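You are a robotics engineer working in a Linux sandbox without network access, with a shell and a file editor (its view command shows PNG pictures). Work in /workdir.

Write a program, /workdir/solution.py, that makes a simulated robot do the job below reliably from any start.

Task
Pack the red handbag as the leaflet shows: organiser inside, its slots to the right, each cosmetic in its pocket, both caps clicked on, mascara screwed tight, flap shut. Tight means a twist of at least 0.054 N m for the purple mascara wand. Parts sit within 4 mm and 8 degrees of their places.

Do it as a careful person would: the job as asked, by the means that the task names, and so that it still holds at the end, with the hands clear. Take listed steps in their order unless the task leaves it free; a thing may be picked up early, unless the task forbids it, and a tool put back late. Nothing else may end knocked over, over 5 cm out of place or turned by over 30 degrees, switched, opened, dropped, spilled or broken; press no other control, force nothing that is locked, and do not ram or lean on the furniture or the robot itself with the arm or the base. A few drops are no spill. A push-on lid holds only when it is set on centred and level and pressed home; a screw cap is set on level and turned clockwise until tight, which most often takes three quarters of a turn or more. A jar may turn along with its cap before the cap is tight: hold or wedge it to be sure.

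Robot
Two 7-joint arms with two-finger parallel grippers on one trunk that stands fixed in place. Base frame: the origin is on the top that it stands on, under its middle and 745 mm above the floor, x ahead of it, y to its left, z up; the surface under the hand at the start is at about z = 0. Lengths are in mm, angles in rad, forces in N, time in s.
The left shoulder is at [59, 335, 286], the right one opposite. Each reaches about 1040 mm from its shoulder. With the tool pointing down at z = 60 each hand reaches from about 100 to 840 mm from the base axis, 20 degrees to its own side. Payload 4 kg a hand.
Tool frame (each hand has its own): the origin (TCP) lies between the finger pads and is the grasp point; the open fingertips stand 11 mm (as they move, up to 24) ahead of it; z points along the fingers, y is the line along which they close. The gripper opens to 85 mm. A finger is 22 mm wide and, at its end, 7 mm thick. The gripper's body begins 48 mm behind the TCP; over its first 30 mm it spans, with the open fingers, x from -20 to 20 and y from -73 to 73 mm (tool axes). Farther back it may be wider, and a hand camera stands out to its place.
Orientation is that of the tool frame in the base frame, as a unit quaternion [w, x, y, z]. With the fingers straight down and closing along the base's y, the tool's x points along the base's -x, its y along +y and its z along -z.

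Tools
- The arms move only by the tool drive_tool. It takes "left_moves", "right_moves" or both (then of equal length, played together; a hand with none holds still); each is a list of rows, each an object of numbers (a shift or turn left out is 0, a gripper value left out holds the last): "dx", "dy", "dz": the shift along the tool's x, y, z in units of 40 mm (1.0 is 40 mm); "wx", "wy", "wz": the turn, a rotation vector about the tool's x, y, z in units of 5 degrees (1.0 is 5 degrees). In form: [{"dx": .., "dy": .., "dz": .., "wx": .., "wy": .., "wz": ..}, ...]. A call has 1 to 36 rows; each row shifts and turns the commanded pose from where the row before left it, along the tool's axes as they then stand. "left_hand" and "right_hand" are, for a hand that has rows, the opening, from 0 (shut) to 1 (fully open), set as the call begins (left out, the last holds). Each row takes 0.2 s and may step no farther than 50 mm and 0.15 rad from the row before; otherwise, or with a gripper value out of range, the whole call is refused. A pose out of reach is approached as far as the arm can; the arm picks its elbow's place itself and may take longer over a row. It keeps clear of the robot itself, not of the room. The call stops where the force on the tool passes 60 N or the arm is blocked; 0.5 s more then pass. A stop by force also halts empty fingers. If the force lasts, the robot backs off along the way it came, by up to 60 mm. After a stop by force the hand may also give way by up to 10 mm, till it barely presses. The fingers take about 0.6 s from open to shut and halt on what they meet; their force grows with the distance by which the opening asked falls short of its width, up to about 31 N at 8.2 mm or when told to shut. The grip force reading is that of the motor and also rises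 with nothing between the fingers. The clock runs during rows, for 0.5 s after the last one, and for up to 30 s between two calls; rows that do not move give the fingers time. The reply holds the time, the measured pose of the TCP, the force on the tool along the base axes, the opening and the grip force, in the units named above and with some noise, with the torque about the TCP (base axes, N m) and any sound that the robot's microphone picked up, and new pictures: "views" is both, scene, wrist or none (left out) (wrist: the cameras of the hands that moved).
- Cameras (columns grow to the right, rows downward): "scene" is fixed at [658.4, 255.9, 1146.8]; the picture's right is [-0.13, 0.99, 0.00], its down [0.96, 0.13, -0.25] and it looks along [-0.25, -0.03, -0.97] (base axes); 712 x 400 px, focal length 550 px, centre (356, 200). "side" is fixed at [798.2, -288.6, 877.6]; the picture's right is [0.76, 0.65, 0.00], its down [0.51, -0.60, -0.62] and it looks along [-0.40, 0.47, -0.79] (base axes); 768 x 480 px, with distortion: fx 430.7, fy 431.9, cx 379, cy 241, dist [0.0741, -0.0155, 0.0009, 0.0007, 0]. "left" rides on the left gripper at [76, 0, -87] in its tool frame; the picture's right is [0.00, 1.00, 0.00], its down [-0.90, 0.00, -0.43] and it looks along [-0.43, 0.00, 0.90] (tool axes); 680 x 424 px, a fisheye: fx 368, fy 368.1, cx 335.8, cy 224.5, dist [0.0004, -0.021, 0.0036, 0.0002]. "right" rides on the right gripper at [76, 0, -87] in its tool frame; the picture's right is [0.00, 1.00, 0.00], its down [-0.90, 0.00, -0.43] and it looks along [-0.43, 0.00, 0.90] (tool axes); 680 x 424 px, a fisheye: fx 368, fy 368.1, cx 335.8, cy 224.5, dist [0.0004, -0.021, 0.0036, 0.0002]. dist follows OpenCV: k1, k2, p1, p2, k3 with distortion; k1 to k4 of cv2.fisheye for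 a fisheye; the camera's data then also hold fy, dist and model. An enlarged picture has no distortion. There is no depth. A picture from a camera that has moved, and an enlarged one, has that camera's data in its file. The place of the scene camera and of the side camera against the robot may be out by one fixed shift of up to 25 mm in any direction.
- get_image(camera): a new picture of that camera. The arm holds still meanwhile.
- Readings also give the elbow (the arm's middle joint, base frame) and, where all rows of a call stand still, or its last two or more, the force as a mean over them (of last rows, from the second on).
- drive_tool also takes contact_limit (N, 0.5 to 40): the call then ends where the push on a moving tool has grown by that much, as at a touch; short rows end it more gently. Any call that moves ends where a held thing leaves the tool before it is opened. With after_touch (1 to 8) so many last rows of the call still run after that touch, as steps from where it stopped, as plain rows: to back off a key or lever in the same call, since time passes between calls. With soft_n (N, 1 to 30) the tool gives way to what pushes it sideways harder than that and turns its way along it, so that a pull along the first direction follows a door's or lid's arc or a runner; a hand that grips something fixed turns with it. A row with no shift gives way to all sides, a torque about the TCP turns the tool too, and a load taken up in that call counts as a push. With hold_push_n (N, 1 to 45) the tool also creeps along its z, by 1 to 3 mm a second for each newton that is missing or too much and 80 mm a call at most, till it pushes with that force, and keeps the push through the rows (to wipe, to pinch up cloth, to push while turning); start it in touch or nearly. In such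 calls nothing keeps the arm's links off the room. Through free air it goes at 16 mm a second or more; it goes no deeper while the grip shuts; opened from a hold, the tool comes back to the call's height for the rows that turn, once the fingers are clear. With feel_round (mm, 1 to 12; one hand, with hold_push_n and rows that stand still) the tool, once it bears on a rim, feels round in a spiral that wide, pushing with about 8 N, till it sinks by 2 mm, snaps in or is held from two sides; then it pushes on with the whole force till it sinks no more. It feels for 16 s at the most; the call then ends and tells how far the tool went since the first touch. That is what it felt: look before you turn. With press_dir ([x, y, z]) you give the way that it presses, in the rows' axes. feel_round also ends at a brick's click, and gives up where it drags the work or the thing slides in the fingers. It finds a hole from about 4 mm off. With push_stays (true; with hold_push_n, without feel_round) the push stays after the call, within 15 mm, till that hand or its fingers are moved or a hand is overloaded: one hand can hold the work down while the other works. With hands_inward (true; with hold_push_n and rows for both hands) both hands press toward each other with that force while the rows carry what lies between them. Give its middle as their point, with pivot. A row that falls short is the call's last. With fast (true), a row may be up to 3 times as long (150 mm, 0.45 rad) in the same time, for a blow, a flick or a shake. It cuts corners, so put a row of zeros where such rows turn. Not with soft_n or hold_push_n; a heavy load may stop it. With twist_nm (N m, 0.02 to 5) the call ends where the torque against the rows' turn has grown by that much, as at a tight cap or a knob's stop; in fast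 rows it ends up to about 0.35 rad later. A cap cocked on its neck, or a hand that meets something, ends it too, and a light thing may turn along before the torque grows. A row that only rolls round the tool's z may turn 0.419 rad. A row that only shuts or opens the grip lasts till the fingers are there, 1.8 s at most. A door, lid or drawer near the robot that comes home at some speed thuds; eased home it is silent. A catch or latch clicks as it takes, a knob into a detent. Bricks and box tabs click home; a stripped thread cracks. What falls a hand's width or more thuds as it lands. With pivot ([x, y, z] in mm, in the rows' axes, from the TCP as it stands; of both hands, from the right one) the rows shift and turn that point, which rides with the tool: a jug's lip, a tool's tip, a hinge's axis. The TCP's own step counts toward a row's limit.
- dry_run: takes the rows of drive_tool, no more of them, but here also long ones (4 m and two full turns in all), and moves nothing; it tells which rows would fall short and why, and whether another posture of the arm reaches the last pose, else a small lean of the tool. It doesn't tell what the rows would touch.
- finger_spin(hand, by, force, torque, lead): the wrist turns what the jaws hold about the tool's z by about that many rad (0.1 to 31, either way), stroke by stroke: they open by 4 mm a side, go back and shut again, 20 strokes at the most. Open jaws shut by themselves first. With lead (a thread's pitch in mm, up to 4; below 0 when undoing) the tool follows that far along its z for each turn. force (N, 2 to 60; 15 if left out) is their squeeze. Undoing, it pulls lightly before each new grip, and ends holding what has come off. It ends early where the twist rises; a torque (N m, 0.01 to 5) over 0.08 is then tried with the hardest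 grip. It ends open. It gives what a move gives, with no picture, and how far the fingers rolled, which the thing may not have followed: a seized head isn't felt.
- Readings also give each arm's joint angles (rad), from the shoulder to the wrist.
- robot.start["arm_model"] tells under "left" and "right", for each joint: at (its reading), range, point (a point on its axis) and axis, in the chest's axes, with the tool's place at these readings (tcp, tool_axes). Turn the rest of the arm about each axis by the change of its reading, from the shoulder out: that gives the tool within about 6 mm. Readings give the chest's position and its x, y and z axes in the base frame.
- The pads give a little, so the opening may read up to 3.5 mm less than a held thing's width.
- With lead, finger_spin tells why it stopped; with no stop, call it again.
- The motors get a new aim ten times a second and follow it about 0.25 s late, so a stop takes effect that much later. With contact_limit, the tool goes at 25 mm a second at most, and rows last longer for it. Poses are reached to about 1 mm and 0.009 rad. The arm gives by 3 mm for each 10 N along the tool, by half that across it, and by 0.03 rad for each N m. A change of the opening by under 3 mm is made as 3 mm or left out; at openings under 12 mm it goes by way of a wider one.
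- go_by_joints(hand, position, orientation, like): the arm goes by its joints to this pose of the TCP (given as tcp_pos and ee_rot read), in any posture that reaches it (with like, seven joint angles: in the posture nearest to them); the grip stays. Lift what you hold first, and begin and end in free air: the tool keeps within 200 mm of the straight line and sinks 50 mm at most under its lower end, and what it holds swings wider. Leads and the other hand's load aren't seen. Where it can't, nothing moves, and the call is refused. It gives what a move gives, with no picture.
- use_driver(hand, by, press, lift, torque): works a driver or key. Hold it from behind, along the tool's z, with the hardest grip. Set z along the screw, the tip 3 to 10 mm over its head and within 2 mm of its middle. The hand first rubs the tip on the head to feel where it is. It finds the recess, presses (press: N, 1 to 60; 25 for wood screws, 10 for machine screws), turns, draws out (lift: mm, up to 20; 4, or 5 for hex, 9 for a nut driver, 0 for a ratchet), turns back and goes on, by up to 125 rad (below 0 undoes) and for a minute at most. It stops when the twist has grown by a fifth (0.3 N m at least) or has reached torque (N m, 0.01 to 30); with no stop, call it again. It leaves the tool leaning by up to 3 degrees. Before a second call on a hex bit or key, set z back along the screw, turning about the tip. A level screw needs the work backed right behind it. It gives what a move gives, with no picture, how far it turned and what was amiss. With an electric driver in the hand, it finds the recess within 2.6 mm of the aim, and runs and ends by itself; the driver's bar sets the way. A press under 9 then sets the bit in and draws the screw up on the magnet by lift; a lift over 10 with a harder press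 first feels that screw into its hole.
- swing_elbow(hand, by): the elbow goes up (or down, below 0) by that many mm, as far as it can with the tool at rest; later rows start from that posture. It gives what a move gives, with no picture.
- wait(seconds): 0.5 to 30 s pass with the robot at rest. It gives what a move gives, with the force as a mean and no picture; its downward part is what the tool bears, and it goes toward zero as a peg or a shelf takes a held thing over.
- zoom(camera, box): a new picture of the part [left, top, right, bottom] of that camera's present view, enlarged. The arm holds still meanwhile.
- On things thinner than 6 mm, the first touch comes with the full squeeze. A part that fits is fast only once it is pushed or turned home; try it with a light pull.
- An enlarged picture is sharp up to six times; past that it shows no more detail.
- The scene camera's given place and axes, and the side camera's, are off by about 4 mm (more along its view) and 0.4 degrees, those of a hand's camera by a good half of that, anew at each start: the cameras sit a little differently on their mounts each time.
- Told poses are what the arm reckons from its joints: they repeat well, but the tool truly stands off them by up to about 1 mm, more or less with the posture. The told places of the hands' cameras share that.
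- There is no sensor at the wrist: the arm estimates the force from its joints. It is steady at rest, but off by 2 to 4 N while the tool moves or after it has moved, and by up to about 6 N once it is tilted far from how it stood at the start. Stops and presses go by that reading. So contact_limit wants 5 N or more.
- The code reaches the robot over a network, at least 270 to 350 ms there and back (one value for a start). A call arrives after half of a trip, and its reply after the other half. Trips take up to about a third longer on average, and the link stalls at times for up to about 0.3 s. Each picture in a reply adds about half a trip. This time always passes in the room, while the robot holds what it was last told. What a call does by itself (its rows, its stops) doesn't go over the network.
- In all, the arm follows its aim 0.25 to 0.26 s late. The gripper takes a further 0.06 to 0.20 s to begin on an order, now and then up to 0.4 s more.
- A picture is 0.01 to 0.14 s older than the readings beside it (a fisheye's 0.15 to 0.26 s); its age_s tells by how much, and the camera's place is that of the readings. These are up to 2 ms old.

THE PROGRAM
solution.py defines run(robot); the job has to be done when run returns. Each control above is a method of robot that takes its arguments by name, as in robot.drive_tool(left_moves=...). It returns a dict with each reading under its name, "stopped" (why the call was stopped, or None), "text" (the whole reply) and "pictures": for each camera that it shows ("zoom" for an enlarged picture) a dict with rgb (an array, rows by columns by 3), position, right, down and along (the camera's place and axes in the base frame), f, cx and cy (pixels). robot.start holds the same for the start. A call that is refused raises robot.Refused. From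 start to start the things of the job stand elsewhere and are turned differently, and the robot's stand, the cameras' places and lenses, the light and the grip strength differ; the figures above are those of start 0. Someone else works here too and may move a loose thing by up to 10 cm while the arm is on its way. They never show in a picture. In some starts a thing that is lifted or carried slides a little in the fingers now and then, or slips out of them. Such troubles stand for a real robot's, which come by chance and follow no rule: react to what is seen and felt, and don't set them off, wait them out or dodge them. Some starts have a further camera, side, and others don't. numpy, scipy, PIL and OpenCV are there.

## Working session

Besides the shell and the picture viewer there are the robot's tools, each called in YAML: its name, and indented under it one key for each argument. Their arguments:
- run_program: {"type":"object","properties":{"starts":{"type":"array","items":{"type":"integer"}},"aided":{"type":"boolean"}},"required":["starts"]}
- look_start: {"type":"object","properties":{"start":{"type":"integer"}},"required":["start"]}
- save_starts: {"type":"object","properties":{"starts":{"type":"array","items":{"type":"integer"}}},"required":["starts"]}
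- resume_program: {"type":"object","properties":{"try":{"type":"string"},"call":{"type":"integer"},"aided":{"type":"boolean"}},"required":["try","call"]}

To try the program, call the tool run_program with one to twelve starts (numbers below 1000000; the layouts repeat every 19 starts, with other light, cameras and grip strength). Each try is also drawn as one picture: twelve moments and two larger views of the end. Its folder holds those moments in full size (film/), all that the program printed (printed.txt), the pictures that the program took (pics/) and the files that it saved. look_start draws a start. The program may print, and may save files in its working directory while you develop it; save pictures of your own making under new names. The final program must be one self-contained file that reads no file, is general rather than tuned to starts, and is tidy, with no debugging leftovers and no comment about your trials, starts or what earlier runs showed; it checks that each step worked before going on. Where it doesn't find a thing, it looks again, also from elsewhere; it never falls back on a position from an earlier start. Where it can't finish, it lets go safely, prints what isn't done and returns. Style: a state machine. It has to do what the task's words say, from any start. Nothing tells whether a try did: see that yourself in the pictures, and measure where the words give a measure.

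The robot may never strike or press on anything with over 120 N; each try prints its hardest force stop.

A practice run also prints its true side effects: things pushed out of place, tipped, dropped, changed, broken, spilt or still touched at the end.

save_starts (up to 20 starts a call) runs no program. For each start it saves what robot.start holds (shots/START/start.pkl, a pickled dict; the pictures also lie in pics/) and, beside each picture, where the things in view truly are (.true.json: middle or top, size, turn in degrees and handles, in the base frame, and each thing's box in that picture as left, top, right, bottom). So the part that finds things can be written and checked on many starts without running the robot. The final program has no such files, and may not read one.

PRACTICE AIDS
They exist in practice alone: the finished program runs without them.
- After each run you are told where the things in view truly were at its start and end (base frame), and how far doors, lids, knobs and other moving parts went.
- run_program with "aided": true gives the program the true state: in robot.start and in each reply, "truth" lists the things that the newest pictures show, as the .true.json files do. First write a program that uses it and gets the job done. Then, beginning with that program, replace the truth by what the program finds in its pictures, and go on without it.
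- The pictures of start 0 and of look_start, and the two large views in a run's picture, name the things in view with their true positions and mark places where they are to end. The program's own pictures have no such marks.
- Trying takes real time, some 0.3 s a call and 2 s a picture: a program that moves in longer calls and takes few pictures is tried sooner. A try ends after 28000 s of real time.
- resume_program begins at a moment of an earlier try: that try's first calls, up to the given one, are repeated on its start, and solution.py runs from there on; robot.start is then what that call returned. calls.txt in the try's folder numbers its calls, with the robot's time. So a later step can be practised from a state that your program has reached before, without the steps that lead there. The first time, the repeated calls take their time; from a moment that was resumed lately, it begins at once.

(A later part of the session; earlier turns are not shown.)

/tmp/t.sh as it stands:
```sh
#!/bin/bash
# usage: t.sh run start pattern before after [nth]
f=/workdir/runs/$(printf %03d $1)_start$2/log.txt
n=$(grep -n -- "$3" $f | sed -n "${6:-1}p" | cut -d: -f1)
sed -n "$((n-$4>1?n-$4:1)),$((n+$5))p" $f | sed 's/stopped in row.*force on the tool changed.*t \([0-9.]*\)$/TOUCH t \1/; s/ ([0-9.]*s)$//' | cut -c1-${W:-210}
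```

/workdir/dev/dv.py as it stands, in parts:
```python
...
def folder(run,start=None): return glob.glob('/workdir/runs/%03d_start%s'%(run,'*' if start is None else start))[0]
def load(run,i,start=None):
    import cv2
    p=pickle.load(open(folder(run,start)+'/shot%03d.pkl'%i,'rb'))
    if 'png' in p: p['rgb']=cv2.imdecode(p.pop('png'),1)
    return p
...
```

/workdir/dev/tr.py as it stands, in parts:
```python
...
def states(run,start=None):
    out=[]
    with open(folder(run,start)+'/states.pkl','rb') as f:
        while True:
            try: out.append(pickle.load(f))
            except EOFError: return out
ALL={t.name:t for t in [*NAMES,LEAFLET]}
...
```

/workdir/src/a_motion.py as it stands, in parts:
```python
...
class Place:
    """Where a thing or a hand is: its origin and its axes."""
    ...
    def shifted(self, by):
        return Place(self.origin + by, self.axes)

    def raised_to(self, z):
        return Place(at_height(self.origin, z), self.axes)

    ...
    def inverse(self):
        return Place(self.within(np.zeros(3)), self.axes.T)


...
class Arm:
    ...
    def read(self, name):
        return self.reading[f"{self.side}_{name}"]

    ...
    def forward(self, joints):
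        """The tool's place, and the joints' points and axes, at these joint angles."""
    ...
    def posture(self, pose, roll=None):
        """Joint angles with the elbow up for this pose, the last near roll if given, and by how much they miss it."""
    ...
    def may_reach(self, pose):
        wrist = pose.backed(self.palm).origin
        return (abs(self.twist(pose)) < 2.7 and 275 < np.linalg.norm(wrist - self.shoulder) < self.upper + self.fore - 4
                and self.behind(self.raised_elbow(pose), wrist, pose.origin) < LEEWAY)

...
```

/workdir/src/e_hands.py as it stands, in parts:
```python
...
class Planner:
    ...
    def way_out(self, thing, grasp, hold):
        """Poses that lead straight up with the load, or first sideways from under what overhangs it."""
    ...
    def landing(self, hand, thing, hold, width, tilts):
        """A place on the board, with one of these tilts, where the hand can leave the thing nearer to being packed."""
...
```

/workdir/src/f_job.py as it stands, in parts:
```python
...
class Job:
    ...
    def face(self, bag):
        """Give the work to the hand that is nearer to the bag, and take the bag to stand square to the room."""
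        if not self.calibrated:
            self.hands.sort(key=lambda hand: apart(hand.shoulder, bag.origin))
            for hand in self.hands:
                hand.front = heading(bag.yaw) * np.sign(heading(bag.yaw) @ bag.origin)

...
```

```bash
cd /workdir; cat src/d_world.py; cat dev/hooks.py
```

```text
# ---------------------------------------------------------------- what is known of the table

FLAT, ON_SIDE, ABOUT_TURN = rotvec([QUARTER, 0, 0]), rotvec([0, QUARTER, 0]), Place.level(np.zeros(3), np.pi)


def upright(place):
    return bool(place.axis[2] > 0.9)


def lying(place):
    return bool(abs(place.axis[2]) < 0.5)


def postures(thing):
    """The axes that the thing can have when it rests on a level top."""
    turns = [about_z(angle) for angle in np.radians(np.arange(0, 360, 20))]
    if isinstance(thing, Turned):
        return [np.eye(3)] + [turn @ FLAT for turn in turns]
    if isinstance(thing, Slab):
        return [turn @ tilt for tilt in (np.eye(3), FLAT, ON_SIDE) for turn in turns[:9]]
    return turns


def unexplained(colour, theirs):
    """Where a colour that is seen can't be that of the known things there, which have these colours."""
    return (theirs != colour) & (theirs != "robot") & (theirs != LOOKALIKES.get(colour, colour))


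class Patch:
    """The part of a view round a point, as a grid of rays, against which places of a thing are tried."""

    def __init__(self, world, view, thing, centre, radius):
        self.thing, self.eye = thing, view.eye
        sight = unit(centre - self.eye)
        across = unit(np.cross(sight, view.told_axes[1]))
        steps = np.linspace(-radius, radius, int(np.clip(radius, 44, 64)))
        points = centre + (steps[:, None, None] * across + steps[None, :, None] * np.cross(sight, across)).reshape(-1, 3)
        pixels = view.project(points)
        self.rays, self.cell = unit(points - self.eye), (steps[1] - steps[0]) ** 2
        self.colours = sorted({solid.colour for solid in thing.solids} & {thing.colour, "red"})
        self.depth, theirs = world.depth(self.eye, self.rays, [thing], view.screens)
        shown = view.shows(pixels, 1) & (sight @ view.told_axes[2] > 0.3)
        self.depth[~shown] = 0.0
        self.seen = np.array([view.coloured(colour, pixels) & shown for colour in self.colours])
        self.unexplained = self.seen & np.array([unexplained(colour, theirs) for colour in self.colours])
        self.blobs = cv2.connectedComponents(self.unexplained.any(0).reshape(len(steps), -1).astype(np.uint8))[1].ravel()

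    def compare(self, place):
        """The rays that should show the thing's colours if it were there, and those that do in the blobs that it meets."""
        entries = self.thing.entries(place.within(self.eye), self.rays @ place.axes)
        front = entries.min(0) < self.depth
        tints = np.array([str(solid.colour) for solid in self.thing.solids])[entries.argmin(0)]
        met = np.isin(self.blobs, self.blobs[front]) if self.blobs[front].any() else True
        return np.array([front & (tints == colour) for colour in self.colours]), self.seen & front | self.unexplained & met

    def overlap(self, place):
        """The areas, in square mm, where picture and model agree and where either has the colours."""
        expected, seen = self.compare(place)
        return np.array([(expected & seen).sum(), (expected | seen).sum() * expected.any()]) * self.cell

    def aligned(self, place, limit):
        """The place, shifted on the level by at most limit so that its colour is centred on what is seen."""
        expected, seen = (rays[self.colours.index(self.thing.colour)] for rays in self.compare(place))
        if not expected.any() or not seen.any():
            return place
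        here, there = self.rays[expected].mean(0), self.rays[seen].mean(0)
        shift = (place.out(self.thing.middle)[2] - self.eye[2]) * (there / there[2] - here / here[2])
        return place.shifted(shift * min(1.0, limit / (np.linalg.norm(shift) + 1e-9)))


class World:
    """The places of the things that have been found."""

    def __init__(self, shoulders):
        posts = [disc(55.0, 0.0, 70.0, "robot"), disc(35.0, 0.0, 900.0, "robot")]
        for x, y, z in shoulders:
            posts += [disc(54.0, 0.0, z, "robot", (x, y)), disc(68.0, z - 70.0, z + 400.0, "robot", (x, y))]
        self.trunk = Thing("robot", None, posts)
        self.places = {self.trunk: Place(np.zeros(3))}

    def others(self, without):
        return [(thing, place) for thing, place in self.places.items() if thing not in without]

    def inside_board(self, p):
        """How far the point lies within the board's edge."""
        return float((BOARD.half - np.abs(self.places[BOARD].within(p)[:2])).min()) if BOARD in self.places else -100.0

    def in_bag(self, p):
        return BAG in self.places and bool(BAG.inside.distance(at_height(self.places[BAG].within(p), RIM)) < 0)

    def supports(self, thing, p, slack):
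        """The heights of the tops that the thing may rest on within slack of this point."""
        if isinstance(thing, Bag):
            return [0.0]
        inside = self.inside_board(p)
        heights = [BOARD_TOP] * int(inside > -slack) + [0.0] * int(inside < slack)
        if self.in_bag(p):
            lined = thing is not ORGANISER and ORGANISER in self.places and self.in_bag(self.places[ORGANISER].origin)
            heights.append(BAG_FLOOR + DECK * lined)
        return heights

    @staticmethod
    def resting(thing, axes, p, height):
        """The place of the thing with these axes, on a top of this height, with its middle over p."""
        low = 0.0 if isinstance(thing, Bag) else (thing.corners @ axes.T)[:, 2].min()
        return Place(at_height(p - axes @ thing.middle, height - low), axes)

    def clearances(self, points, without, enough):
        """The least distance of the points from each thing, if that is less than enough."""
        for thing, place in self.others(without):
            q = place.within(points)
            near = (np.abs(q - thing.middle) < np.abs(thing.corners - thing.middle).max(0) + max(enough, 0.0)).all(1)
            yield float(thing.distance(q[near]).min(initial=enough)) if near.any() else enough

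    def room(self, points, corners, without=(), enough=30.0):
        """The least of these, the table counted in, for points that ride along straight lines through the corners."""
        for pose in [*corners[:1], *between(corners, 14.0)]:
            moved = pose.out(points)
            enough = min(moved[:, 2].min(), *self.clearances(moved, without, enough))
            if enough < 0.0:
                break
        return enough

    def depth(self, eye, rays, without=(), screens=()):
        """How far along each ray the nearest thing is, and its colour."""
        nearest, colours = np.full(len(rays), np.inf), np.full(len(rays), None)
        for thing, place in [*self.others(without), *screens]:
            line = place.out(thing.middle) - eye
            near = np.flatnonzero(line @ line - (rays @ line) ** 2 < thing.radius**2)
            if len(near):
                entries = thing.entries(place.within(eye), rays[near] @ place.axes)
                closer = entries.min(0) < nearest[near]
                nearest[near[closer]] = entries.min(0)[closer]
                colours[near[closer]] = np.array([solid.colour for solid in thing.solids], object)[entries.argmin(0)[closer]]
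        return nearest, colours

    def visible(self, eye, points, without=(), screens=()):
        return self.depth(eye, unit(points - eye), without, screens)[0] > np.linalg.norm(points - eye, axis=1) - 1.5

    def balance(self, view):
        """Learn the camera's grey from the board, once that is in view."""
        if BOARD in self.places and not view.camera.balanced:
            points = self.places[BOARD].out(np.mgrid[-150:151:10, -370:371:10, BOARD_TOP:BOARD_TOP + 1].reshape(3, -1).T)
            pixels = view.project(points)
            keep = view.shows(pixels) & self.visible(view.eye, points, (), view.screens)
            if keep.sum() > 100:
                view.camera.grey = np.median(view.sample(view.rgb, pixels[keep, None])[:, 0], 0)
                view.camera.balanced = True

    def outline(self, thing, place, view, hide):
        """The thing's contour in the base frame; with hide, less what it or anything else hides."""
        groups, eye = [], place.within(view.eye)
        for points, tangents, outward, colour, visible in thing.outline(eye):
            if hide and visible.any():
                beside = points + 0.8 * outward
                own = thing.entries(eye, unit(beside - eye)).min(0) > np.linalg.norm(beside - eye, axis=1) - 1.5
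                both_sides = place.out(np.concatenate([beside, points - 2.0 * outward]))
                visible = visible & own & self.visible(view.eye, both_sides, [thing], view.screens).reshape(2, -1).all(0)
            groups.append((place.out(points), tangents @ place.axes.T, outward @ place.axes.T, colour, visible))
        return groups

    def fit(self, views, thing, guess, frame, spread, reaches=(4.0, 2.0, 1.0, 0.6), mount_spread=None):
        """Refine a place by the edges; spread is how far it may shift along and turn about the frame's axes.

        Gives the place and the share of its outline that was found.
        """
        free, inner = np.flatnonzero(spread), frame.inverse() @ guess

        def moved(values):
            change = np.zeros(6)
            change[free] = values
            return frame.nudged(change) @ inner

        values, share = fit_edges(views, lambda v, view, hide: self.outline(thing, moved(v), view, hide),
                                  np.zeros(len(free)), np.array(spread, float)[free], reaches, mount_spread)
        return moved(values), share

    def refit(self, views, thing, guess, reaches=(4.0, 2.0, 1.0, 0.6), mount_spread=None):
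        """The same for a thing that rests on a level top."""
        turn = 0.0 if isinstance(thing, Turned) and not lying(guess) else reaches[0] / thing.radius
        spread = [reaches[0], reaches[0], 0, 0, 0, turn]
        return self.fit(views, thing, guess, Place(guess.out(thing.middle)), spread, reaches, mount_spread)

    def hollowness(self, view, thing, place):
        """By what share the middle of the end that faces the camera is darker than its rim, and which end that is."""
        end = thing.length * (place.within(view.eye)[2] > thing.middle[2])
        bore, outer = thing.hollow[1], thing.half[0]
        rim, middle = (np.concatenate([ring([0, 0, end], radius, 24)[0] for radius in radii])
                       for radii in ([(bore + outer) / 2], [0.25 * bore, 0.5 * bore, 0.7 * bore]))
        levels = []
        for points in (place.out(rim), place.out(middle)):
            pixels = view.project(points)
            keep = view.shows(pixels) & self.visible(view.eye, points, [thing], view.screens)
            if keep.mean() < 0.4:
                return None, end
            levels.append(np.median(view.sample(view.rgb, pixels[keep, None]).sum(-1)))
        return 1.0 - levels[1] / levels[0], end

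    def evidence(self, view, thing, place):
        """How many points of the thing's outline are found in the view, less a part of those that are not."""
        place, share = self.refit([view], thing, place)
        groups = self.outline(thing, place, view, True)
        return (share - 0.3) * sum((visible & view.shows(view.project(points))).sum() for points, *_, visible in groups)

    def oriented(self, views, thing, place):
        """The thing's place, turned end for end if its pockets, its opening or its neck are seen at the other end."""
        if thing is ORGANISER:
            return max((place, place @ ABOUT_TURN),
                       key=lambda way: sum(self.refit([view], thing, way, (8.0, 4.0, 2.5, 1.2))[1] for view in views))
        if not (thing.hollow or isinstance(thing, Turned) and lying(place)):
            return place
        other, vote = place @ Place(2 * thing.body.place.origin, rotvec([0, np.pi, 0])), 0.0
        if not self.fits_in(thing, other):
            return place
        for view in views:
            if thing.hollow:
                darker, end = self.hollowness(view, thing, self.refit([view], thing, place)[0])
                vote += 0.0 if darker is None else (darker - 0.15) * (1 if end == thing.hollow[0] else -1)
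            else:
                vote += self.evidence(view, thing, place) - self.evidence(view, thing, other)
        return other if vote < 0 else place

    def fits_in(self, thing, place):
        """Whether the thing can be there without reaching far into the board or the bag."""
        return all(other.distance(self.places[other].within(place.out(thing.skin))).min() > -5.0
                   for other in (BOARD, BAG) if other in self.places and thing is not BAG)

    def patches(self, views, thing, place, margin=22.0):
        return [Patch(self, view, thing, place.out(thing.middle), thing.radius + margin) for view in views]

    @staticmethod
    def agreement(patches, place, slack=3.0):
        """How well the colours bear this place out, from 0 to 1; each view may be off by slack."""
        shared, either = sum(patch.overlap(patch.aligned(place, slack)) for patch in patches)
        return shared / max(either, 1.0) * min(1.0, shared / 120.0)

    def borne_out(self, views, thing, place, slack=3.0):
        return self.agreement(self.patches(views, thing, place), place, slack)

    def centred(self, view, thing, place):
        """The place, shifted by a little onto the thing's colour."""
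        return self.patches([view], thing, place)[0].aligned(place, 12.0)

    def blobs(self, view, thing):
        """The points, at the height of the thing's middle, of patches of its colour that nothing known explains."""
        mask = cv2.morphologyEx(view.coloured(thing.colour).astype(np.uint8), cv2.MORPH_CLOSE, np.ones((3, 3)))
        count, labels, stats, _ = cv2.connectedComponentsWithStats(mask)
        found = []
        for k in np.flatnonzero(stats[1:, 4] >= 12) + 1:
            pixels = np.argwhere(labels == k)[::1 + stats[k, 4] // 400, ::-1].astype(float)
            new = unexplained(thing.colour, self.depth(view.eye, view.rays(pixels), [thing], view.screens)[1])
            if new.mean() > 0.3:
                point = view.on_level(pixels[new].mean(0), thing.middle[2])
                area = stats[k, 4] * new.mean() * (np.linalg.norm(point - view.eye) / view.focal[0]) ** 2
                if 0.04 < area / thing.radius**2 < 8.0 and 50 < np.linalg.norm(point[:2]) < 950 and point[0] > -50:
                    found.append((area, point))
        return [point for _, point in sorted(found, key=lambda blob: -blob[0])[:4]]

    def candidates(self, view, thing, point):
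        """The likeliest places of the thing for the blob at this point."""
        patch, trials = Patch(self, view, thing, point, thing.radius + 30.0), []

        def trial(axes, p, height):
            place = self.resting(thing, axes, p, height)
            for _ in range(2):
                place = patch.aligned(place, 60.0)
            return self.agreement([patch], place, 0.0), height, place

        for height in self.supports(thing, point, 40.0):
            found = sorted((trial(axes, point, height) for axes in postures(thing)), key=lambda t: -t[0] - 0.2 * upright(t[2]))
            trials += [entry for entry in found[:3] if entry[0] > 0.25]
        for best in trials:
            for angle in (0.12, 0.06, 0.03) * (lying(best[2]) or not isinstance(thing, Turned)):
                _, height, place = best
                turned = [trial(about_z(a) @ place.axes, place.out(thing.middle), height) for a in (-angle, angle)]
                best = max([best] + turned, key=lambda t: t[0])
            if best[1] in self.supports(thing, best[2].out(thing.middle), 4.0) and self.fits_in(thing, best[2]):
                yield best[2]
                if thing is ORGANISER:
                    yield best[2] @ ABOUT_TURN

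    def search(self, views, thing, likely=(), newest=2):
        """The place that best explains the views, and how well it does.

        The likely places are tried, and all that fit a patch of the thing's colour in the newest views.
        """
        best = (None, 0.0)
        for view in views[-newest:]:
            guesses = [(place, 0.0) for point in self.blobs(view, thing) for place in self.candidates(view, thing, point)]
            guesses += [(guess, 0.08) for place in likely for guess in (place, self.centred(view, thing, place))]
            for place, bonus in guesses:
                place, share = self.refit([view], thing, place, (4.0 + thing.radius / 30, 2.5, 1.2))
                remote = max(0.0, -self.inside_board(place.origin) - 150.0) / 800.0
                score = 0.75 * self.borne_out(views, thing, place) + 0.25 * share + bonus - remote
                best = max(best, (place, score), key=lambda entry: entry[1])
        return best
"""dev only: run the job with logging"""
import sys; sys.path.insert(0,'/workdir/dev')
import time,traceback
exec(open('/workdir/dev/tr.py').read())
def wrap_log(cls,name,fmt):
    f=getattr(cls,name)
    def g(self,*a,**k):
        t0=time.process_time(); r=f(self,*a,**k); m=fmt(self,r,*a,**k)
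        if m: log('   ',name,m,'(%.1fs)'%(time.process_time()-t0))
        return r
    setattr(cls,name,g)
DEPTH=[0]
def quiet(cls,name):
    f=getattr(cls,name)
    def g(self,*a,**k):
        DEPTH[0]+=1
        try: return f(self,*a,**k)
        finally: DEPTH[0]-=1
    setattr(cls,name,g)
ROBOT=[None]; OV=[0]
def tr(th):
    t=ROBOT[0].truth.get(NAMES.get(th)) if ROBOT[0] else None
    return '' if not t else 'TRUE %s %s t%s'%(t['centre'],t['yaw'],t['tilt'])
def draw(W,view,pairs,tag):
    g=[]
    for th,pl in pairs: g+=W.outline(th,pl,view,True)
    im=overlay(view,g); cv2.putText(im,tag,(5,20),0,.6,(0,255,255),2); cv2.imwrite('ov%03d.jpg'%OV[0],im); OV[0]+=1
    return 'ov%03d'%(OV[0]-1)
for n in ('search','oriented'): quiet(World,n)
quiet(Planner,'plan')
wrap_log(World,'search',lambda W,r,views,th,*a,**k:'%s -> %s %.2f %s'%(th.name,show(th,r[0]),r[1],tr(th)))
wrap_log(World,'refit',lambda W,r,views,th,g,*a,**k:None if DEPTH[0] else '%s share %.2f moved %s %s %s'%(show(th,r[0]),r[1],(r[0].origin-g.origin).round(1),tr(th),draw(W,views[-1],[(th,r[0])],'%s %.2f'%(th.name,r[1])) if views else ''))
wrap_log(World,'borne_out',lambda W,r,views,th,*a,**k:None if DEPTH[0] else '%s %.2f'%(th.name,r))
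wrap_log(World,'hollowness',lambda W,r,view,th,pl:'%s %s %s'%(th.name,r,draw(W,view,[(th,pl)],'hollow')))
def plan_text(P,r,th,pl,*a):
    if DEPTH[0]: return
    if r is None: return 'none'
    return '%s %s cost %.2f direct %s tcp %s psi %.0f axis %s open %.0f out %d landing %s'%(th.name,r.hand.side,r.cost,r.direct,r.pose.origin.round(),np.degrees(r.pose.psi),r.pose.axis.round(2),r.opening,len(r.way_out),show(th,r.landing))
wrap_log(Planner,'plan',plan_text)
def terr(h,th,old):
    t=ROBOT[0].truth.get(NAMES.get(th))
    if not t: return ''
    e=h.pose.within(t['centre'])-old.out(th.middle)
    return '%s true-old(tool) %s tilt %s'%('SLID' if np.linalg.norm(e)>3.2 or 2<t['tilt']<45 else '',e.round(1),t['tilt'])
_ch=Hand.check_hold
def check_hold(self,view):
    old=self.hold; t0=time.process_time(); _ch(self,view); th=self.thing; pl=self.pose@self.hold
    sh=self.world.fit([view],th,pl,self.pose,[.01,0,0,0,0,0],(.6,))[1]; ag=self.world.borne_out([view],th,pl,0.) if 0 else self.world.agreement(self.world.patches([view],th,pl),pl,0.)
    log('    hold',th.name,'shift',(self.hold.origin-old.origin).round(1),'turn',np.degrees(unrot(self.hold.axes@old.axes.T)).round(1),'share %.2f agree %.2f'%(sh,ag),terr(self,th,old),draw(self.world,view,[(th,pl)],'hold'),'(%.1fs)'%(time.process_time()-t0))
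Hand.check_hold=check_hold
def state_hook(name):
    f=getattr(Job,name)
    def g(self):
        log('==',name.upper(),self.thing and self.thing.name,'call',ROBOT[0].n,'t',ROBOT[0].last['t'])
        ROBOT[0].snap(self,name)
        if STOP and STOP(self,name): raise SystemExit
        try: return f(self)
        except Trouble as e: log('!! TROUBLE',e); raise
    setattr(Job,name,g)
STOP=None
for st in State:
    if st is not State.END: state_hook(st.name.lower())
def snap(s,job,name):
    d=dict(state=name,call=s.n,places={th.name:(pl.origin,pl.axes) for th,pl in job.places.items()},cams={h.side:(h.camera.mount.copy(),h.camera.grey,h.camera.balanced,h.parked) for h in job.hands},
      packed=[t.name for t in job.packed],sure=[t.name for t in job.sure],thing=job.thing and job.thing.name,hand=job.hand.side,calibrated=job.calibrated,
      hold=job.hand.thing and (job.hand.hold.origin,job.hand.hold.axes,job.hand.width))
    with open('states.pkl','ab') as f: pickle.dump(d,f)
Log.snap=snap
def dev_run(robot):
    pickle.dump({k:v for k,v in robot.start.items()},open('start.pkl','wb')); robot=ROBOT[0]=Log(robot)
    try: Job(robot).run()
    except SystemExit: pass
    except Exception: log(traceback.format_exc()); print(traceback.format_exc()[-900:])
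    log('END t',robot.last['t'],'calls',robot.n,'cpu %.0f'%time.process_time())
def restore(robot,run,start,call=None,state=None):
    """a Job as it stood at the last snapshot at or before the call"""
    robot=ROBOT[0]=Log(robot); now=robot.start
    f=folder(run,start)+'/start.pkl'
    robot.start=pickle.load(open(f if os.path.exists(f) else '/workdir/shots/%d/start.pkl'%start,'rb'))
    J=Job(robot); d=[x for x in states(run,start) if x['call']<=call and state in(None,x['state'])][-1]
    for n,(o,a) in d['places'].items():
        if n in ALL: J.places[ALL[n]]=Place(o,a)
    H={h.side:h for h in J.hands}
    for k,h in H.items():
        h.camera.mount,h.camera.grey,h.camera.balanced,h.parked=d['cams'][k]; h.reading=now
    J.packed=[ALL[n] for n in d['packed']]; J.sure={ALL[n] for n in d['sure']}; J.thing=ALL.get(d['thing']); J.hand=H[d['hand']]; J.calibrated=d['calibrated']
    if d['hold']:
        J.hand.thing=J.thing; J.hand.hold=Place(*d['hold'][:2]); J.hand.width=d['hold'][2]; J.plan=Grasp(None,0,0,True)
    robot.n=call; robot.last=now
    return J
def rel(J):
    J.hand.look(); T=ROBOT[0].truth; w,t=T['purple mascara wand'],T['purple mascara']
    return 'rel %d wand %s %s tube %s'%((t['yaw']-w['yaw'])%360,w['yaw'],w['foot_top_z'],t['yaw'])

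_fo=Arm.follow
def follow(self,poses,*a,**k):
    j=np.array(self.read("joint angles")); n=ROBOT[0].n
    for pose in poses:
        for _ in range(3):
            tool,points,axes=self.forward(j); sl=np.r_[np.cross(axes,tool.origin-points).T/1000,axes.T]
            j=j+sl.T@np.linalg.solve(sl@sl.T+1e-4*np.eye(6),np.r_[(pose.origin-tool.origin)/1000,unrot(pose.axes@tool.axes.T)])
    r=_fo(self,poses,*a,**k); e=np.array(self.read('elbow'))
    if r and ROBOT[0].n==n+1 and np.linalg.norm(points[3]-e)>40: log('    ELBOW sim',points[3].round(),j,'real',self.read('joint angles'))
    if self.behind(e)>120: log('    BEHIND',round(self.behind(e)))
    return r
Arm.follow=follow

_fo2=Arm.follow
def follow2(self,poses,*a,**k):
    if BAG in self.world.places and LEAFLET in self.world.places:
        pts=np.concatenate([self.bulk(o) for o in (self.opening,k.get('opening')) if o is not None])
        sw=np.concatenate([p.out(pts) for p in between([self.pose]+list(poses),8.0)])
        q=self.world.places[BAG].within(sw); d=min(s.distance(q).min() for s in BAG.solids[1:])
        if d<12 and 'contact_limit' not in k: log('    NEAR flap %.0f'%d)
        if len(poses)>6 and np.linalg.norm((poses[-1].origin-self.pose.origin)[:2])>60:
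            for (th,_),c in zip(self.world.others([self.thing]),self.world.clearances(sw,[self.thing],10.)):
                if c<10: log('    NEAR',th.name,'%.0f'%c)
    return _fo2(self,poses,*a,**k)
Arm.follow=follow2
```

```bash
cd /workdir; grep -n "TROUBLE\|^==" runs/046_start96/log.txt | cut -c1-150 | head -40; W=260 /tmp/t.sh 46 96 "go_by_joints was refused" 30 6
```

```text
1:== SURVEY organiser call 0 t 0.0
27:== CALIBRATE organiser call 11 t 28.3
68:== CHOOSE organiser call 17 t 40.8
69:== GRASP organiser call 17 t 40.8
78:== INSERT organiser call 23 t 56.9
92:== CHECK organiser call 34 t 81.8
93:== CENTRE organiser call 34 t 81.8
99:== CHOOSE organiser call 37 t 85.0
100:== GRASP perfume call 37 t 85.0
110:== INSERT perfume call 44 t 99.4
128:== CHECK perfume call 55 t 114.9
134:== CHOOSE perfume call 58 t 118.0
135:== GRASP mascara call 58 t 118.0
145:== INSERT mascara call 65 t 134.8
147:!! TROUBLE the mascara slipped out of the fingers
148:== RECOVER mascara call 66 t 136.1
155:== FIND mascara call 70 t 145.2
169:== GRASP mascara call 78 t 158.1
180:== SET_DOWN mascara call 86 t 176.5
183:!! TROUBLE go_by_joints was refused: it found no way there; nothing moved
184:== RECOVER mascara call 88 t 179.6
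185:== SET_DOWN mascara call 88 t 179.6
187:!! TROUBLE go_by_joints was refused: it found no way there; nothing moved
188:== RECOVER mascara call 89 t 181.3
189:== SET_DOWN mascara call 89 t 181.3
191:!! TROUBLE go_by_joints was refused: it found no way there; nothing moved
192:== RECOVER mascara call 90 t 183.3
193:== SET_DOWN mascara call 90 t 183.3
195:!! TROUBLE go_by_joints was refused: it found no way there; nothing moved
196:== RECOVER mascara call 91 t 185.0
197:== SET_DOWN mascara call 91 t 185.0
199:!! TROUBLE go_by_joints was refused: it found no way there; nothing moved
200:== RECOVER mascara call 92 t 186.7
201:== SET_DOWN mascara call 92 t 186.7
203:!! TROUBLE go_by_joints was refused: it found no way there; nothing moved
204:== RECOVER mascara call 93 t 188.4
205:== SET_DOWN mascara call 93 t 188.4
207:!! TROUBLE go_by_joints was refused: it found no way there; nothing moved
208:== LEAVE mascara call 94 t 190.1
    search handbag -> handbag [325.8 307.  120.6] -1.5 0.94 TRUE [374.0, 303.0, 80.0] 89.0 t0
    refit organiser [377.  304.9  78. ] -1.4 share 0.87 moved [0.  0.2 0. ] TRUE [376.0, 303.0, 78.0] 89.0 t0 ov043
== FIND mascara call 70 t 145.2
 #71 drive l 9 {'left_hand': 1.0} [361.2, 84.8, 334.1] F [1.0, 1.5, -0.4] op 85.2 E [65, 333, 707]   t 149.1
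 #72 shot 17 left 
    search mascara -> mascara [369.   20.4  30. ] LY 41 0.84 TRUE [366.0, 20.0, 30.0] -49.0 t90
 #73 drive l 7 {'left_hand': 1.0} [476.3, 171.5, 178.5] F [-1.0, 0.1, 1.0] op 85.2 E [206, 283, 678]   t 152.2
 #74 drive l 2  [475.8, 171.3, 163.2] F [-0.2, -0.4, 0.6] op 85.2 E [215, 282, 674]   t 153.4
 #75 shot 18 left 
 #76 drive l 2  [476.4, 171.1, 179.5] F [0.4, -0.7, -1.5] op 85.2 E [205, 284, 678]   t 155.3
 #77 drive l 9 {'left_hand': 1.0} [248.7, -10.3, 182.1] F [0.2, 0.0, 1.5] op 85.2 E [122, 204, 683]   t 158.1
 #78 shot 19 left 
    search mascara -> mascara [366.7  19.4  30. ] LY 40 0.83 TRUE [366.0, 20.0, 30.0] -49.0 t90
    refit mascara [366.5  20.1  30. ] LY 42 share 0.38 moved [0.3 0.2 0. ] TRUE [366.0, 20.0, 30.0] -49.0 t90 ov044
    hollowness mascara (np.float32(-0.012876034), np.float64(62.0)) ov045
    hollowness mascara (np.float32(0.5510208), np.float64(0.0)) ov046
== GRASP mascara call 78 t 158.1
    plan mascara left cost 3.22 direct False tcp [363.  22.  52.] psi -138 axis [ 0.3   0.05 -0.95] open 24 out 1 landing mascara [257.3 -12.2  53. ] 118.5
 #79 drive l 2  [249.2, -10.6, 188.2] F [-0.4, -0.1, -0.1] op 85.2 E [121, 207, 684]   t 164.6
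 #80 drive l 7 {'left_hand': 0.28} [341.5, 19.0, 192.8] F [0.1, -0.8, 0.6] op 24.0 E [124, 215, 686]   t 166.8
 #81 drive l 3  [341.9, 19.2, 118.4] F [-0.5, -0.2, 1.9] op 24.0 E [138, 161, 663]   t 168.2
 #82 shot 20 left 
    refit mascara [366.6  20.3  30. ] LY -139 share 0.86 moved [ 0.4 -0.2  0. ] TRUE [366.0, 20.0, 30.0] -49.0 t90 ov047
 #83 drive l 3  [354.0, 21.8, 80.7] F [-0.1, -0.2, 2.8] op 24.0 E [156, 133, 645]   t 170.2
 #84 drive l 9 {'contact_limit': 6.0} [363.7, 22.6, 52.1] F [-1.0, -0.7, 2.8] op 24.0 E [168, 109, 627]   t 172.8
 #85 drive l 1 {'left_hand': 0.0} [363.7, 22.6, 52.2] F [-0.9, -0.7, 2.8] op 15.6 E [168, 110, 627]   t 174.0
 #86 drive l 8  [363.2, 22.7, 179.4] F [-0.1, 0.9, 0.2] op 15.6 E [138, 208, 681]   t 176.5
== SET_DOWN mascara call 86 t 176.5
 #87 drive l 2  [363.4, 22.7, 195.7] F [-0.9, 0.7, 0.5] op 15.6 E [135, 217, 684]   t 177.8
 #88 drive l 5  [362.9, 23.0, 360.6] F [0.9, -0.7, -0.5] op 15.6 E [104, 274, 701]   t 179.6
!! TROUBLE go_by_joints was refused: it found no way there; nothing moved
== RECOVER mascara call 88 t 179.6
== SET_DOWN mascara call 88 t 179.6
 #89 drive l 2  [362.9, 23.0, 360.2] F [1.0, -0.7, -0.4] op 15.6 E [104, 274, 701]   t 181.3
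!! TROUBLE go_by_joints was refused: it found no way there; nothing moved
== RECOVER mascara call 89 t 181.3
== SET_DOWN mascara call 89 t 181.3
```

```bash
cd /workdir; cat dev/tr.py; cat dev/dv.py; cat src/c_models.py | sed -n 120,207p
```

```text
import sys; sys.path.insert(0,'/workdir/dev')
from dv import *
exec(source(*globals().get('PARTS','abcdef')))
rad=np.radians
NAMES={LIPSTICK:'gold lipstick',MASCARA:'purple mascara',PERFUME:'teal perfume spray',SERUM:'orange serum bottle',LIPSTICK_CAP:'gold lipstick cap',PERFUME_CAP:'teal perfume cap',WAND:'purple mascara wand',CARTON:'pink highlighter carton',COMPACT:'black blusher compact',ORGANISER:'beige organiser',BAG:'red handbag',BOARD:'white work board',STAND:'steel wand stand'}
def true_places(T):
    P={}
    for th,n in NAMES.items():
        t=T.get(n)
        if t and t['tilt']<30: P[th]=Place.level([*t['centre'][:2],0 if th is BAG else t['foot_top_z'][0]],rad(t['yaw']-90))
    return P
def tool_of(p):
    r=p['reading']; c=p['cam']; w,x,y,z=r[c+'_ee_rot']
    return Place(r[c+'_tcp_pos'],Rotation.from_quat([x,y,z,w]).as_matrix())
def view_of(p,cam): return View(p,cam,[(hand_shape(round(p['reading'][p['cam']+'_opening']),False),tool_of(p))])
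def show(th,pl): return 'None' if pl is None else '%s %s %s'%(th.name,pl.out(th.middle).round(1),('LY %.0f'%np.degrees(bearing(pl.axis)) if lying(pl) else round(np.degrees(pl.yaw),1)))
def states(run,start=None):
    out=[]
    with open(folder(run,start)+'/states.pkl','rb') as f:
        while True:
            try: out.append(pickle.load(f))
            except EOFError: return out
ALL={t.name:t for t in [*NAMES,LEAFLET]}
def world_of(d):
    W=World([np.array([59,335,286.]),np.array([59,-335,286.])])
    for n,(o,a) in d['places'].items():
        if n in ALL: W.places[ALL[n]]=Place(o,a)
    return W
def cam_of(d,p):
    c=Camera(p); c.mount,c.grey,c.balanced,_=d['cams'][p['cam']]; return c
"""dev helpers: wraps robot to log calls"""
import sys,pickle,numpy as np,glob,os
np.set_printoptions(precision=2,suppress=True,linewidth=220)
def extra(r):
    keep=[l for l in r['text'].split('\n') if not l.startswith(('t:','left_','right_','chest','left joints','right joints','stops so far'))]
    return ' | '.join(keep)
def log(*a):
    with open('log.txt','a') as f: print(*a,file=f)
class Log:
    def __init__(s,robot,verbose=True):
        s.r=robot; s.start=dict(robot.start); s.Refused=robot.Refused; s.n=0; s.k=0; s.truth={}; s.v=verbose
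        if 'arm_model' not in s.start: s.start['arm_model']=pickle.load(open('/workdir/shots/0/start.pkl','rb'))['arm_model']
        s.upd(robot.start); s.last=robot.start
    def upd(s,r):
        for t in r.get('truth') or []: s.truth[t['name']]=t
    def __getattr__(s,name):
        def f(**k):
            r=getattr(s.r,name)(**k); s.n+=1; s.upd(r)
            if 'left_tcp_pos' in r: s.last=r
            if name in('zoom','get_image'):
                pic=dict(list(r['pictures'].values())[0]); pic['cam']=k['camera']; pic['truth']=r.get('truth'); pic['reading']={a:v for a,v in s.last.items() if a not in('pictures','truth','text')}
                import cv2
                pic['png']=cv2.imencode('.png',pic.pop('rgb'))[1]
                pickle.dump(pic,open('shot%03d.pkl'%s.k,'wb'))
                if s.v: log(' #%d shot %d'%(s.n,s.k),k['camera'],extra(r)[-80:] if 'heard' in r['text'] else '')
                s.k+=1
            elif s.v and name!='dry_run':
                h=k.get('hand') or ('right' if 'right_moves' in k else 'left')
                o={a:(round(v,2) if isinstance(v,float) else v) for a,v in k.items() if not a.endswith('_moves') and a not in('position','orientation','like','hand')}
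                log(' #%d'%s.n,name[:5],h[0],len(k.get(h+'_moves',[])),o or '',r[h+'_tcp_pos'],'F',r[h+'_contact_force'],'op',r[h+'_opening'],'E',[round(v) for v in r[h+'_elbow']],r['stopped'] or '',extra(r),'t',r['t'])
            return r
        return f
def source(*parts):
    return '\n\n'.join(open(f).read() for f in sorted(glob.glob('/workdir/src/*.py')) if not parts or f.split('/')[-1][0] in parts)
def folder(run,start=None): return glob.glob('/workdir/runs/%03d_start%s'%(run,'*' if start is None else start))[0]
def load(run,i,start=None):
    import cv2
    p=pickle.load(open(folder(run,start)+'/shot%03d.pkl'%i,'rb'))
    if 'png' in p: p['rgb']=cv2.imdecode(p.pop('png'),1)
    return p
def overlay(view,groups,s=1.0,gain=1.3):
    import cv2
    im=np.clip(255*(view.picture['rgb'][...,::-1]/255.)**(1/gain),0,255).astype(np.uint8)
    im=cv2.resize(im,None,fx=s,fy=s,interpolation=cv2.INTER_CUBIC if s>=1 else cv2.INTER_AREA)
    for g in groups:
        px=(view.project(g[0])+.5)*s-.5
        for (x,y),v in zip(px,g[4]):
            if abs(x)<5000 and abs(y)<5000 and v: cv2.circle(im,(int(x*16),int(y*16)),14,(0,255,0),-1,cv2.LINE_AA,4)
    return im
def sheet(ims,cols,out='/workdir/my/a.png'):
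    import cv2
    h=max(i.shape[0] for i in ims); w=max(i.shape[1] for i in ims)
    I=[cv2.copyMakeBorder(i,0,h-i.shape[0],0,w-i.shape[1],0) for i in ims]
    while len(I)%cols: I.append(I[0]*0)
    cv2.imwrite(out,np.vstack([np.hstack(I[k:k+cols]) for k in range(0,len(I),cols)]))
                    curves.append((centre + self.rounding * out + s * along, np.tile(along, (len(s), 1)), np.tile(out, (len(s), 1))))
                    visible.append(np.full(len(s), min(out @ a, out @ b) > 0))
        return [(*joined(curves), self.colour, np.concatenate(visible))]


LIPSTICK = Turned("lipstick", "gold", [(0, 34, 9.5, 9.5, "gold"), (34, 56.5, 6.9, 6.9, "gold"), (56.5, 65, 5.7, 5.7, "red"),
                                       (65, 71, 5.7, 2.0, "red")], 43.0, QUARTER)
MASCARA = Turned("mascara", "purple", [(0, 62, 8.0, 8.0, "purple")], 46.0, QUARTER, hollow=(62.0, 3.5))
PERFUME = Turned("perfume", "teal", [(0, 60, 11.5, 11.5, "teal"), (60, 72, 7.6, 7.6, None), (72, 79, 6.2, 6.2, None),
                                     (79, 80, 6.2, 5.4, None)], 44.0, -QUARTER)
SERUM = Turned("serum", "orange", [(0, 50, 14.0, 14.0, "orange"), (50, 55, 13.0, 9.0, "orange"), (55, 69, 9.5, 9.5, None),
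                                   (69, 93, 6.0, 6.0, None)], 57.0, QUARTER)
LIPSTICK_CAP = Turned("lipstick cap", "gold", [(0, 42, 9.5, 9.5, "gold")], 28.0, QUARTER, hollow=(0.0, 7.0))
PERFUME_CAP = Turned("perfume cap", "teal", [(0, 26, 11.5, 11.5, "teal")], 10.0, -QUARTER, hollow=(0.0, 7.5))
WAND = Turned("mascara wand", "purple", [(0, 18, 2.6, 2.6, "black"), (18, 48, 1.6, 1.6, "black"), (48, 83, 8.0, 8.0, "purple")],
              69.0, -QUARTER)
CARTON = Slab("highlighter carton", "pink", (23.0, 8.0), 72.0, 0.5, [((0, 0, 54), 0.0, 16.0), ((0, 0, 54), QUARTER, 46.0)])
COMPACT = Slab("blusher compact", "black", (22.0, 6.0), 60.0, 3.8, [((0, -5, 47), -QUARTER, 44.0), ((0, 0, 42), 0.0, 12.0)])
BOARD = Slab("work board", None, (160.0, 380.0), BOARD_TOP)
STAND = Thing("wand stand", None, [disc(22.0, 0.0, 5.0), disc(7.0, 5.0, 54.0)])
# The room that is left to the leaflet, which leans on its stand behind the board; in the board's frame.
LEAFLET = Thing("leaflet", None, [Solid((25.0, 250.0), 0.0, 67.0 * k, at=(-165.0 - 50.0 * k, 350.0)) for k in (1, 2, 3, 4)])

POCKETS = {LIPSTICK: -96.0, MASCARA: -64.0, PERFUME: -31.0, SERUM: 33.0, CARTON: 69.0, COMPACT: 101.0}
SEATS = {PERFUME_CAP: (PERFUME, 60.0), LIPSTICK_CAP: (LIPSTICK, 34.0), WAND: (MASCARA, 14.0)}
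# The board's own places for the things, in its frame.
RESTS = {LIPSTICK: (25, -330, 10), MASCARA: (25, -260, 10), PERFUME: (25, -190, 10), LIPSTICK_CAP: (105, -330, 10),
         WAND: (105, -260, 28), PERFUME_CAP: (105, -190, 22), SERUM: (70, 200, 22), CARTON: (-40, 220, 10),
         COMPACT: (-40, 300, 10), STAND: (105, -260, 22)}


class Organiser(Thing):
    holds = [((0, 0, 72), 0.0, 10.0), ((0, 0, 76), QUARTER, 44.0)] + [((0, y, 12), QUARTER, 66.0) for y in (-45, 45, -85, 85)]

    def __init__(self):
        super().__init__("organiser", "beige", [Solid((33.0, 116.0), 0.0, DECK, 16.5, "beige"),
                                                Solid((22.0, 5.0), DECK, 100.0, colour="beige")])
        self.border = oblong([0, 0, DECK], 33.0, 116.0, 16.5, (30, 12))
        self.mouths = joined([oblong([0, y, DECK], *(thing.half + 0.5), counts=(5, 12)) if isinstance(thing, Slab)
                              else ring([0, y, DECK], thing.half[0] + PLAY) for thing, y in POCKETS.items()])

    def outline(self, eye):
        facing_away = ((self.border[0] - eye) * self.border[2]).sum(1) > 0
        return [(*self.mouths, "black", np.ones(len(self.mouths[0]), bool)), (*self.border, None, facing_away)]


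class Bag(Thing):
    """The hollow bag, with its flap turned open by this angle."""

    def __init__(self, flap):
        hinge = Place(HINGE, rotvec([0, -flap, 0]))
        super().__init__("handbag", "red", [Solid((44.2, 123.6), BOARD_TOP, RIM, 28.0, "red"),
                                            Solid((FLAP_LONG / 2, 127.0), -2.5, 2.5, 0.0, "red", (FLAP_LONG / 2, 0), hinge),
                                            Solid((2.5, 127.0), -FLAP_LIP, 0.0, 0.0, "red", (FLAP_LONG - 2.5, 0), hinge)])
        self.inside = Solid((41.2, 120.6), BAG_FLOOR, 2000.0, 25.0)
        self.rim = oblong([0, 0, RIM - 0.7], 44.2, 123.6, 28.0, (36, 16))

    def distance(self, q):
        shell = np.maximum(self.solids[0].distance(q), -self.inside.distance(q))
        return np.min([shell] + [solid.distance(q) for solid in self.solids[1:]], 0)

    def entries(self, eye, rays):
        found, (enters, leaves) = super().entries(eye, rays), self.inside.crossing(eye, rays)
        found[0] = np.where((enters <= found[0]) & (found[0] < leaves), leaves, found[0])
        return found

    def outline(self, eye):
        points, _, outward = self.rim
        return [(*self.rim, "red", (((points - eye) * outward).sum(1) > 0) & (points[:, 0] > -30))]


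@lru_cache(maxsize=None)
def hand_shape(opening, with_wrist=True):
    """The fingers, and the gripper's body, camera and wrist behind them, in the tool's frame."""
    tip, half, solids = tip_reach(opening), opening / 2, []
    for side in (-1, 1):
        for wide, inner, outer, near, far in ((11, half, half + 7, 0, 6.5), (11, half, half + 13.3, 6.5, 40),
                                              (14, half, half + 32, 40, 52), (16, half / 2, half + 44, 52, 72)):
            solids.append(Solid((wide, (outer - inner) / 2), tip - far, tip - near, colour="robot",
                                at=(0, side * (inner + outer) / 2)))
    if with_wrist:
        solids += [Solid((20, 66 + opening / 12), -90, -47), disc(39, -170, -88), disc(47, -360, -170),
                   Solid((13, 18), -128, -84, at=(-43, 0)), Solid((21, 22), -124, -79, at=(81, 0)),
                   Solid((23, 46), -175, -124, at=(63, 0))]
    return Thing("hand", None, solids)


ORGANISER, BAG, SHUT_BAG = Organiser(), Bag(FLAP_OPEN), Bag(0.0)
```

```bash
cd /workdir; cat > /tmp/o1.py <<'E'
exec(open('/workdir/dev/tr.py').read())
class R:
    start=pickle.load(open(folder(46,96)+'/start.pkl','rb'))
    class Refused(Exception): pass
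J=Job(R())
S=states(46,96); d=[x for x in S if x['state']=='set_down'][0]
for n,(o,a) in d['places'].items():
    if n in ALL: J.places[ALL[n]]=Place(o,a)
J.face(J.places[BAG])
h=J.hands[0]; print(h.side,h.limits,h.front)
g=[x for x in S if x['state']=='grasp'][-1]
place=Place(*g['places']['mascara']); J.places[MASCARA]=place
plan=J.planner.plan(MASCARA,place); print(plan.cost,plan.pose.origin,plan.landing.origin)
hold=Place(*d['hold'][:2])
pose=plan.landing.shifted(35*UP)@hold.inverse()
print(pose.origin,pose.axis,np.degrees(pose.psi))
for z in (pose.origin[2],200,250,270,300,330,360):
    p=pose.raised_to(z); j,m=h.posture(p); print(z,h.may_reach(p),j,round(m,1),h.forward(j)[1][[3,5]].round().tolist())
print(h.posture(plan.way_out[-1].raised_to(360)))
E
python3 /tmp/o1.py; grep -h "go_by" runs/04[156]_start*/log.txt | grep -v TROUBLE | wc -l;  grep -l "go_by_joints was refused" runs/*/log.txt
```

```text
left [[-3.05  3.05]
 [-2.2   2.2 ]
 [-3.05  3.05]
 [ 0.03  2.53]
 [-3.05  3.05]
 [-2.04  2.04]
 [-3.05  3.05]] [ 1.   -0.03  0.  ]
3.223529685267734 [363.2   22.33  52.01] [257.33 -12.24  22.  ]
[239.54 -26.    88.7 ] [ 0.76  0.6  -0.26] 38.45963898004728
88.69544530200939 True [ 1.7   1.19  0.06  1.44  0.74  1.65 -2.75] 0.0 [[15.0, -58.0, 443.0], [6.0, -212.0, 169.0]]
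200 True [ 1.84  0.98  0.3   1.5   0.66  1.67 -2.51] 0.0 [[-29.0, -9.0, 518.0], [6.0, -212.0, 280.0]]
250 True [ 1.8   0.88  0.23  1.49  0.72  1.77 -2.49] 0.0 [[-9.0, 11.0, 551.0], [6.0, -212.0, 330.0]]
270 True [ 1.97  0.89  0.53  1.49  0.61  1.69 -2.31] 0.1 [[-61.0, 24.0, 547.0], [6.0, -212.0, 350.0]]
300 True [ 2.02  0.87  0.64  1.47  0.59  1.7  -2.22] 0.0 [[-75.0, 36.0, 555.0], [6.0, -212.0, 380.0]]
330 True [ 2.01  0.81  0.61  1.45  0.64  1.76 -2.2 ] 0.1 [[-64.0, 48.0, 572.0], [6.0, -212.0, 410.0]]
360 True [ 2.08  0.81  0.76  1.42  0.61  1.75 -2.08] 0.1 [[-83.0, 59.0, 573.0], [5.0, -212.0, 440.0]]
(array([0.99, 0.17, 0.  , 1.54, 0.29, 1.3 , 1.34]), 4.832789271234635e-05)
24
runs/031_start10/log.txt
runs/046_start96/log.txt
```

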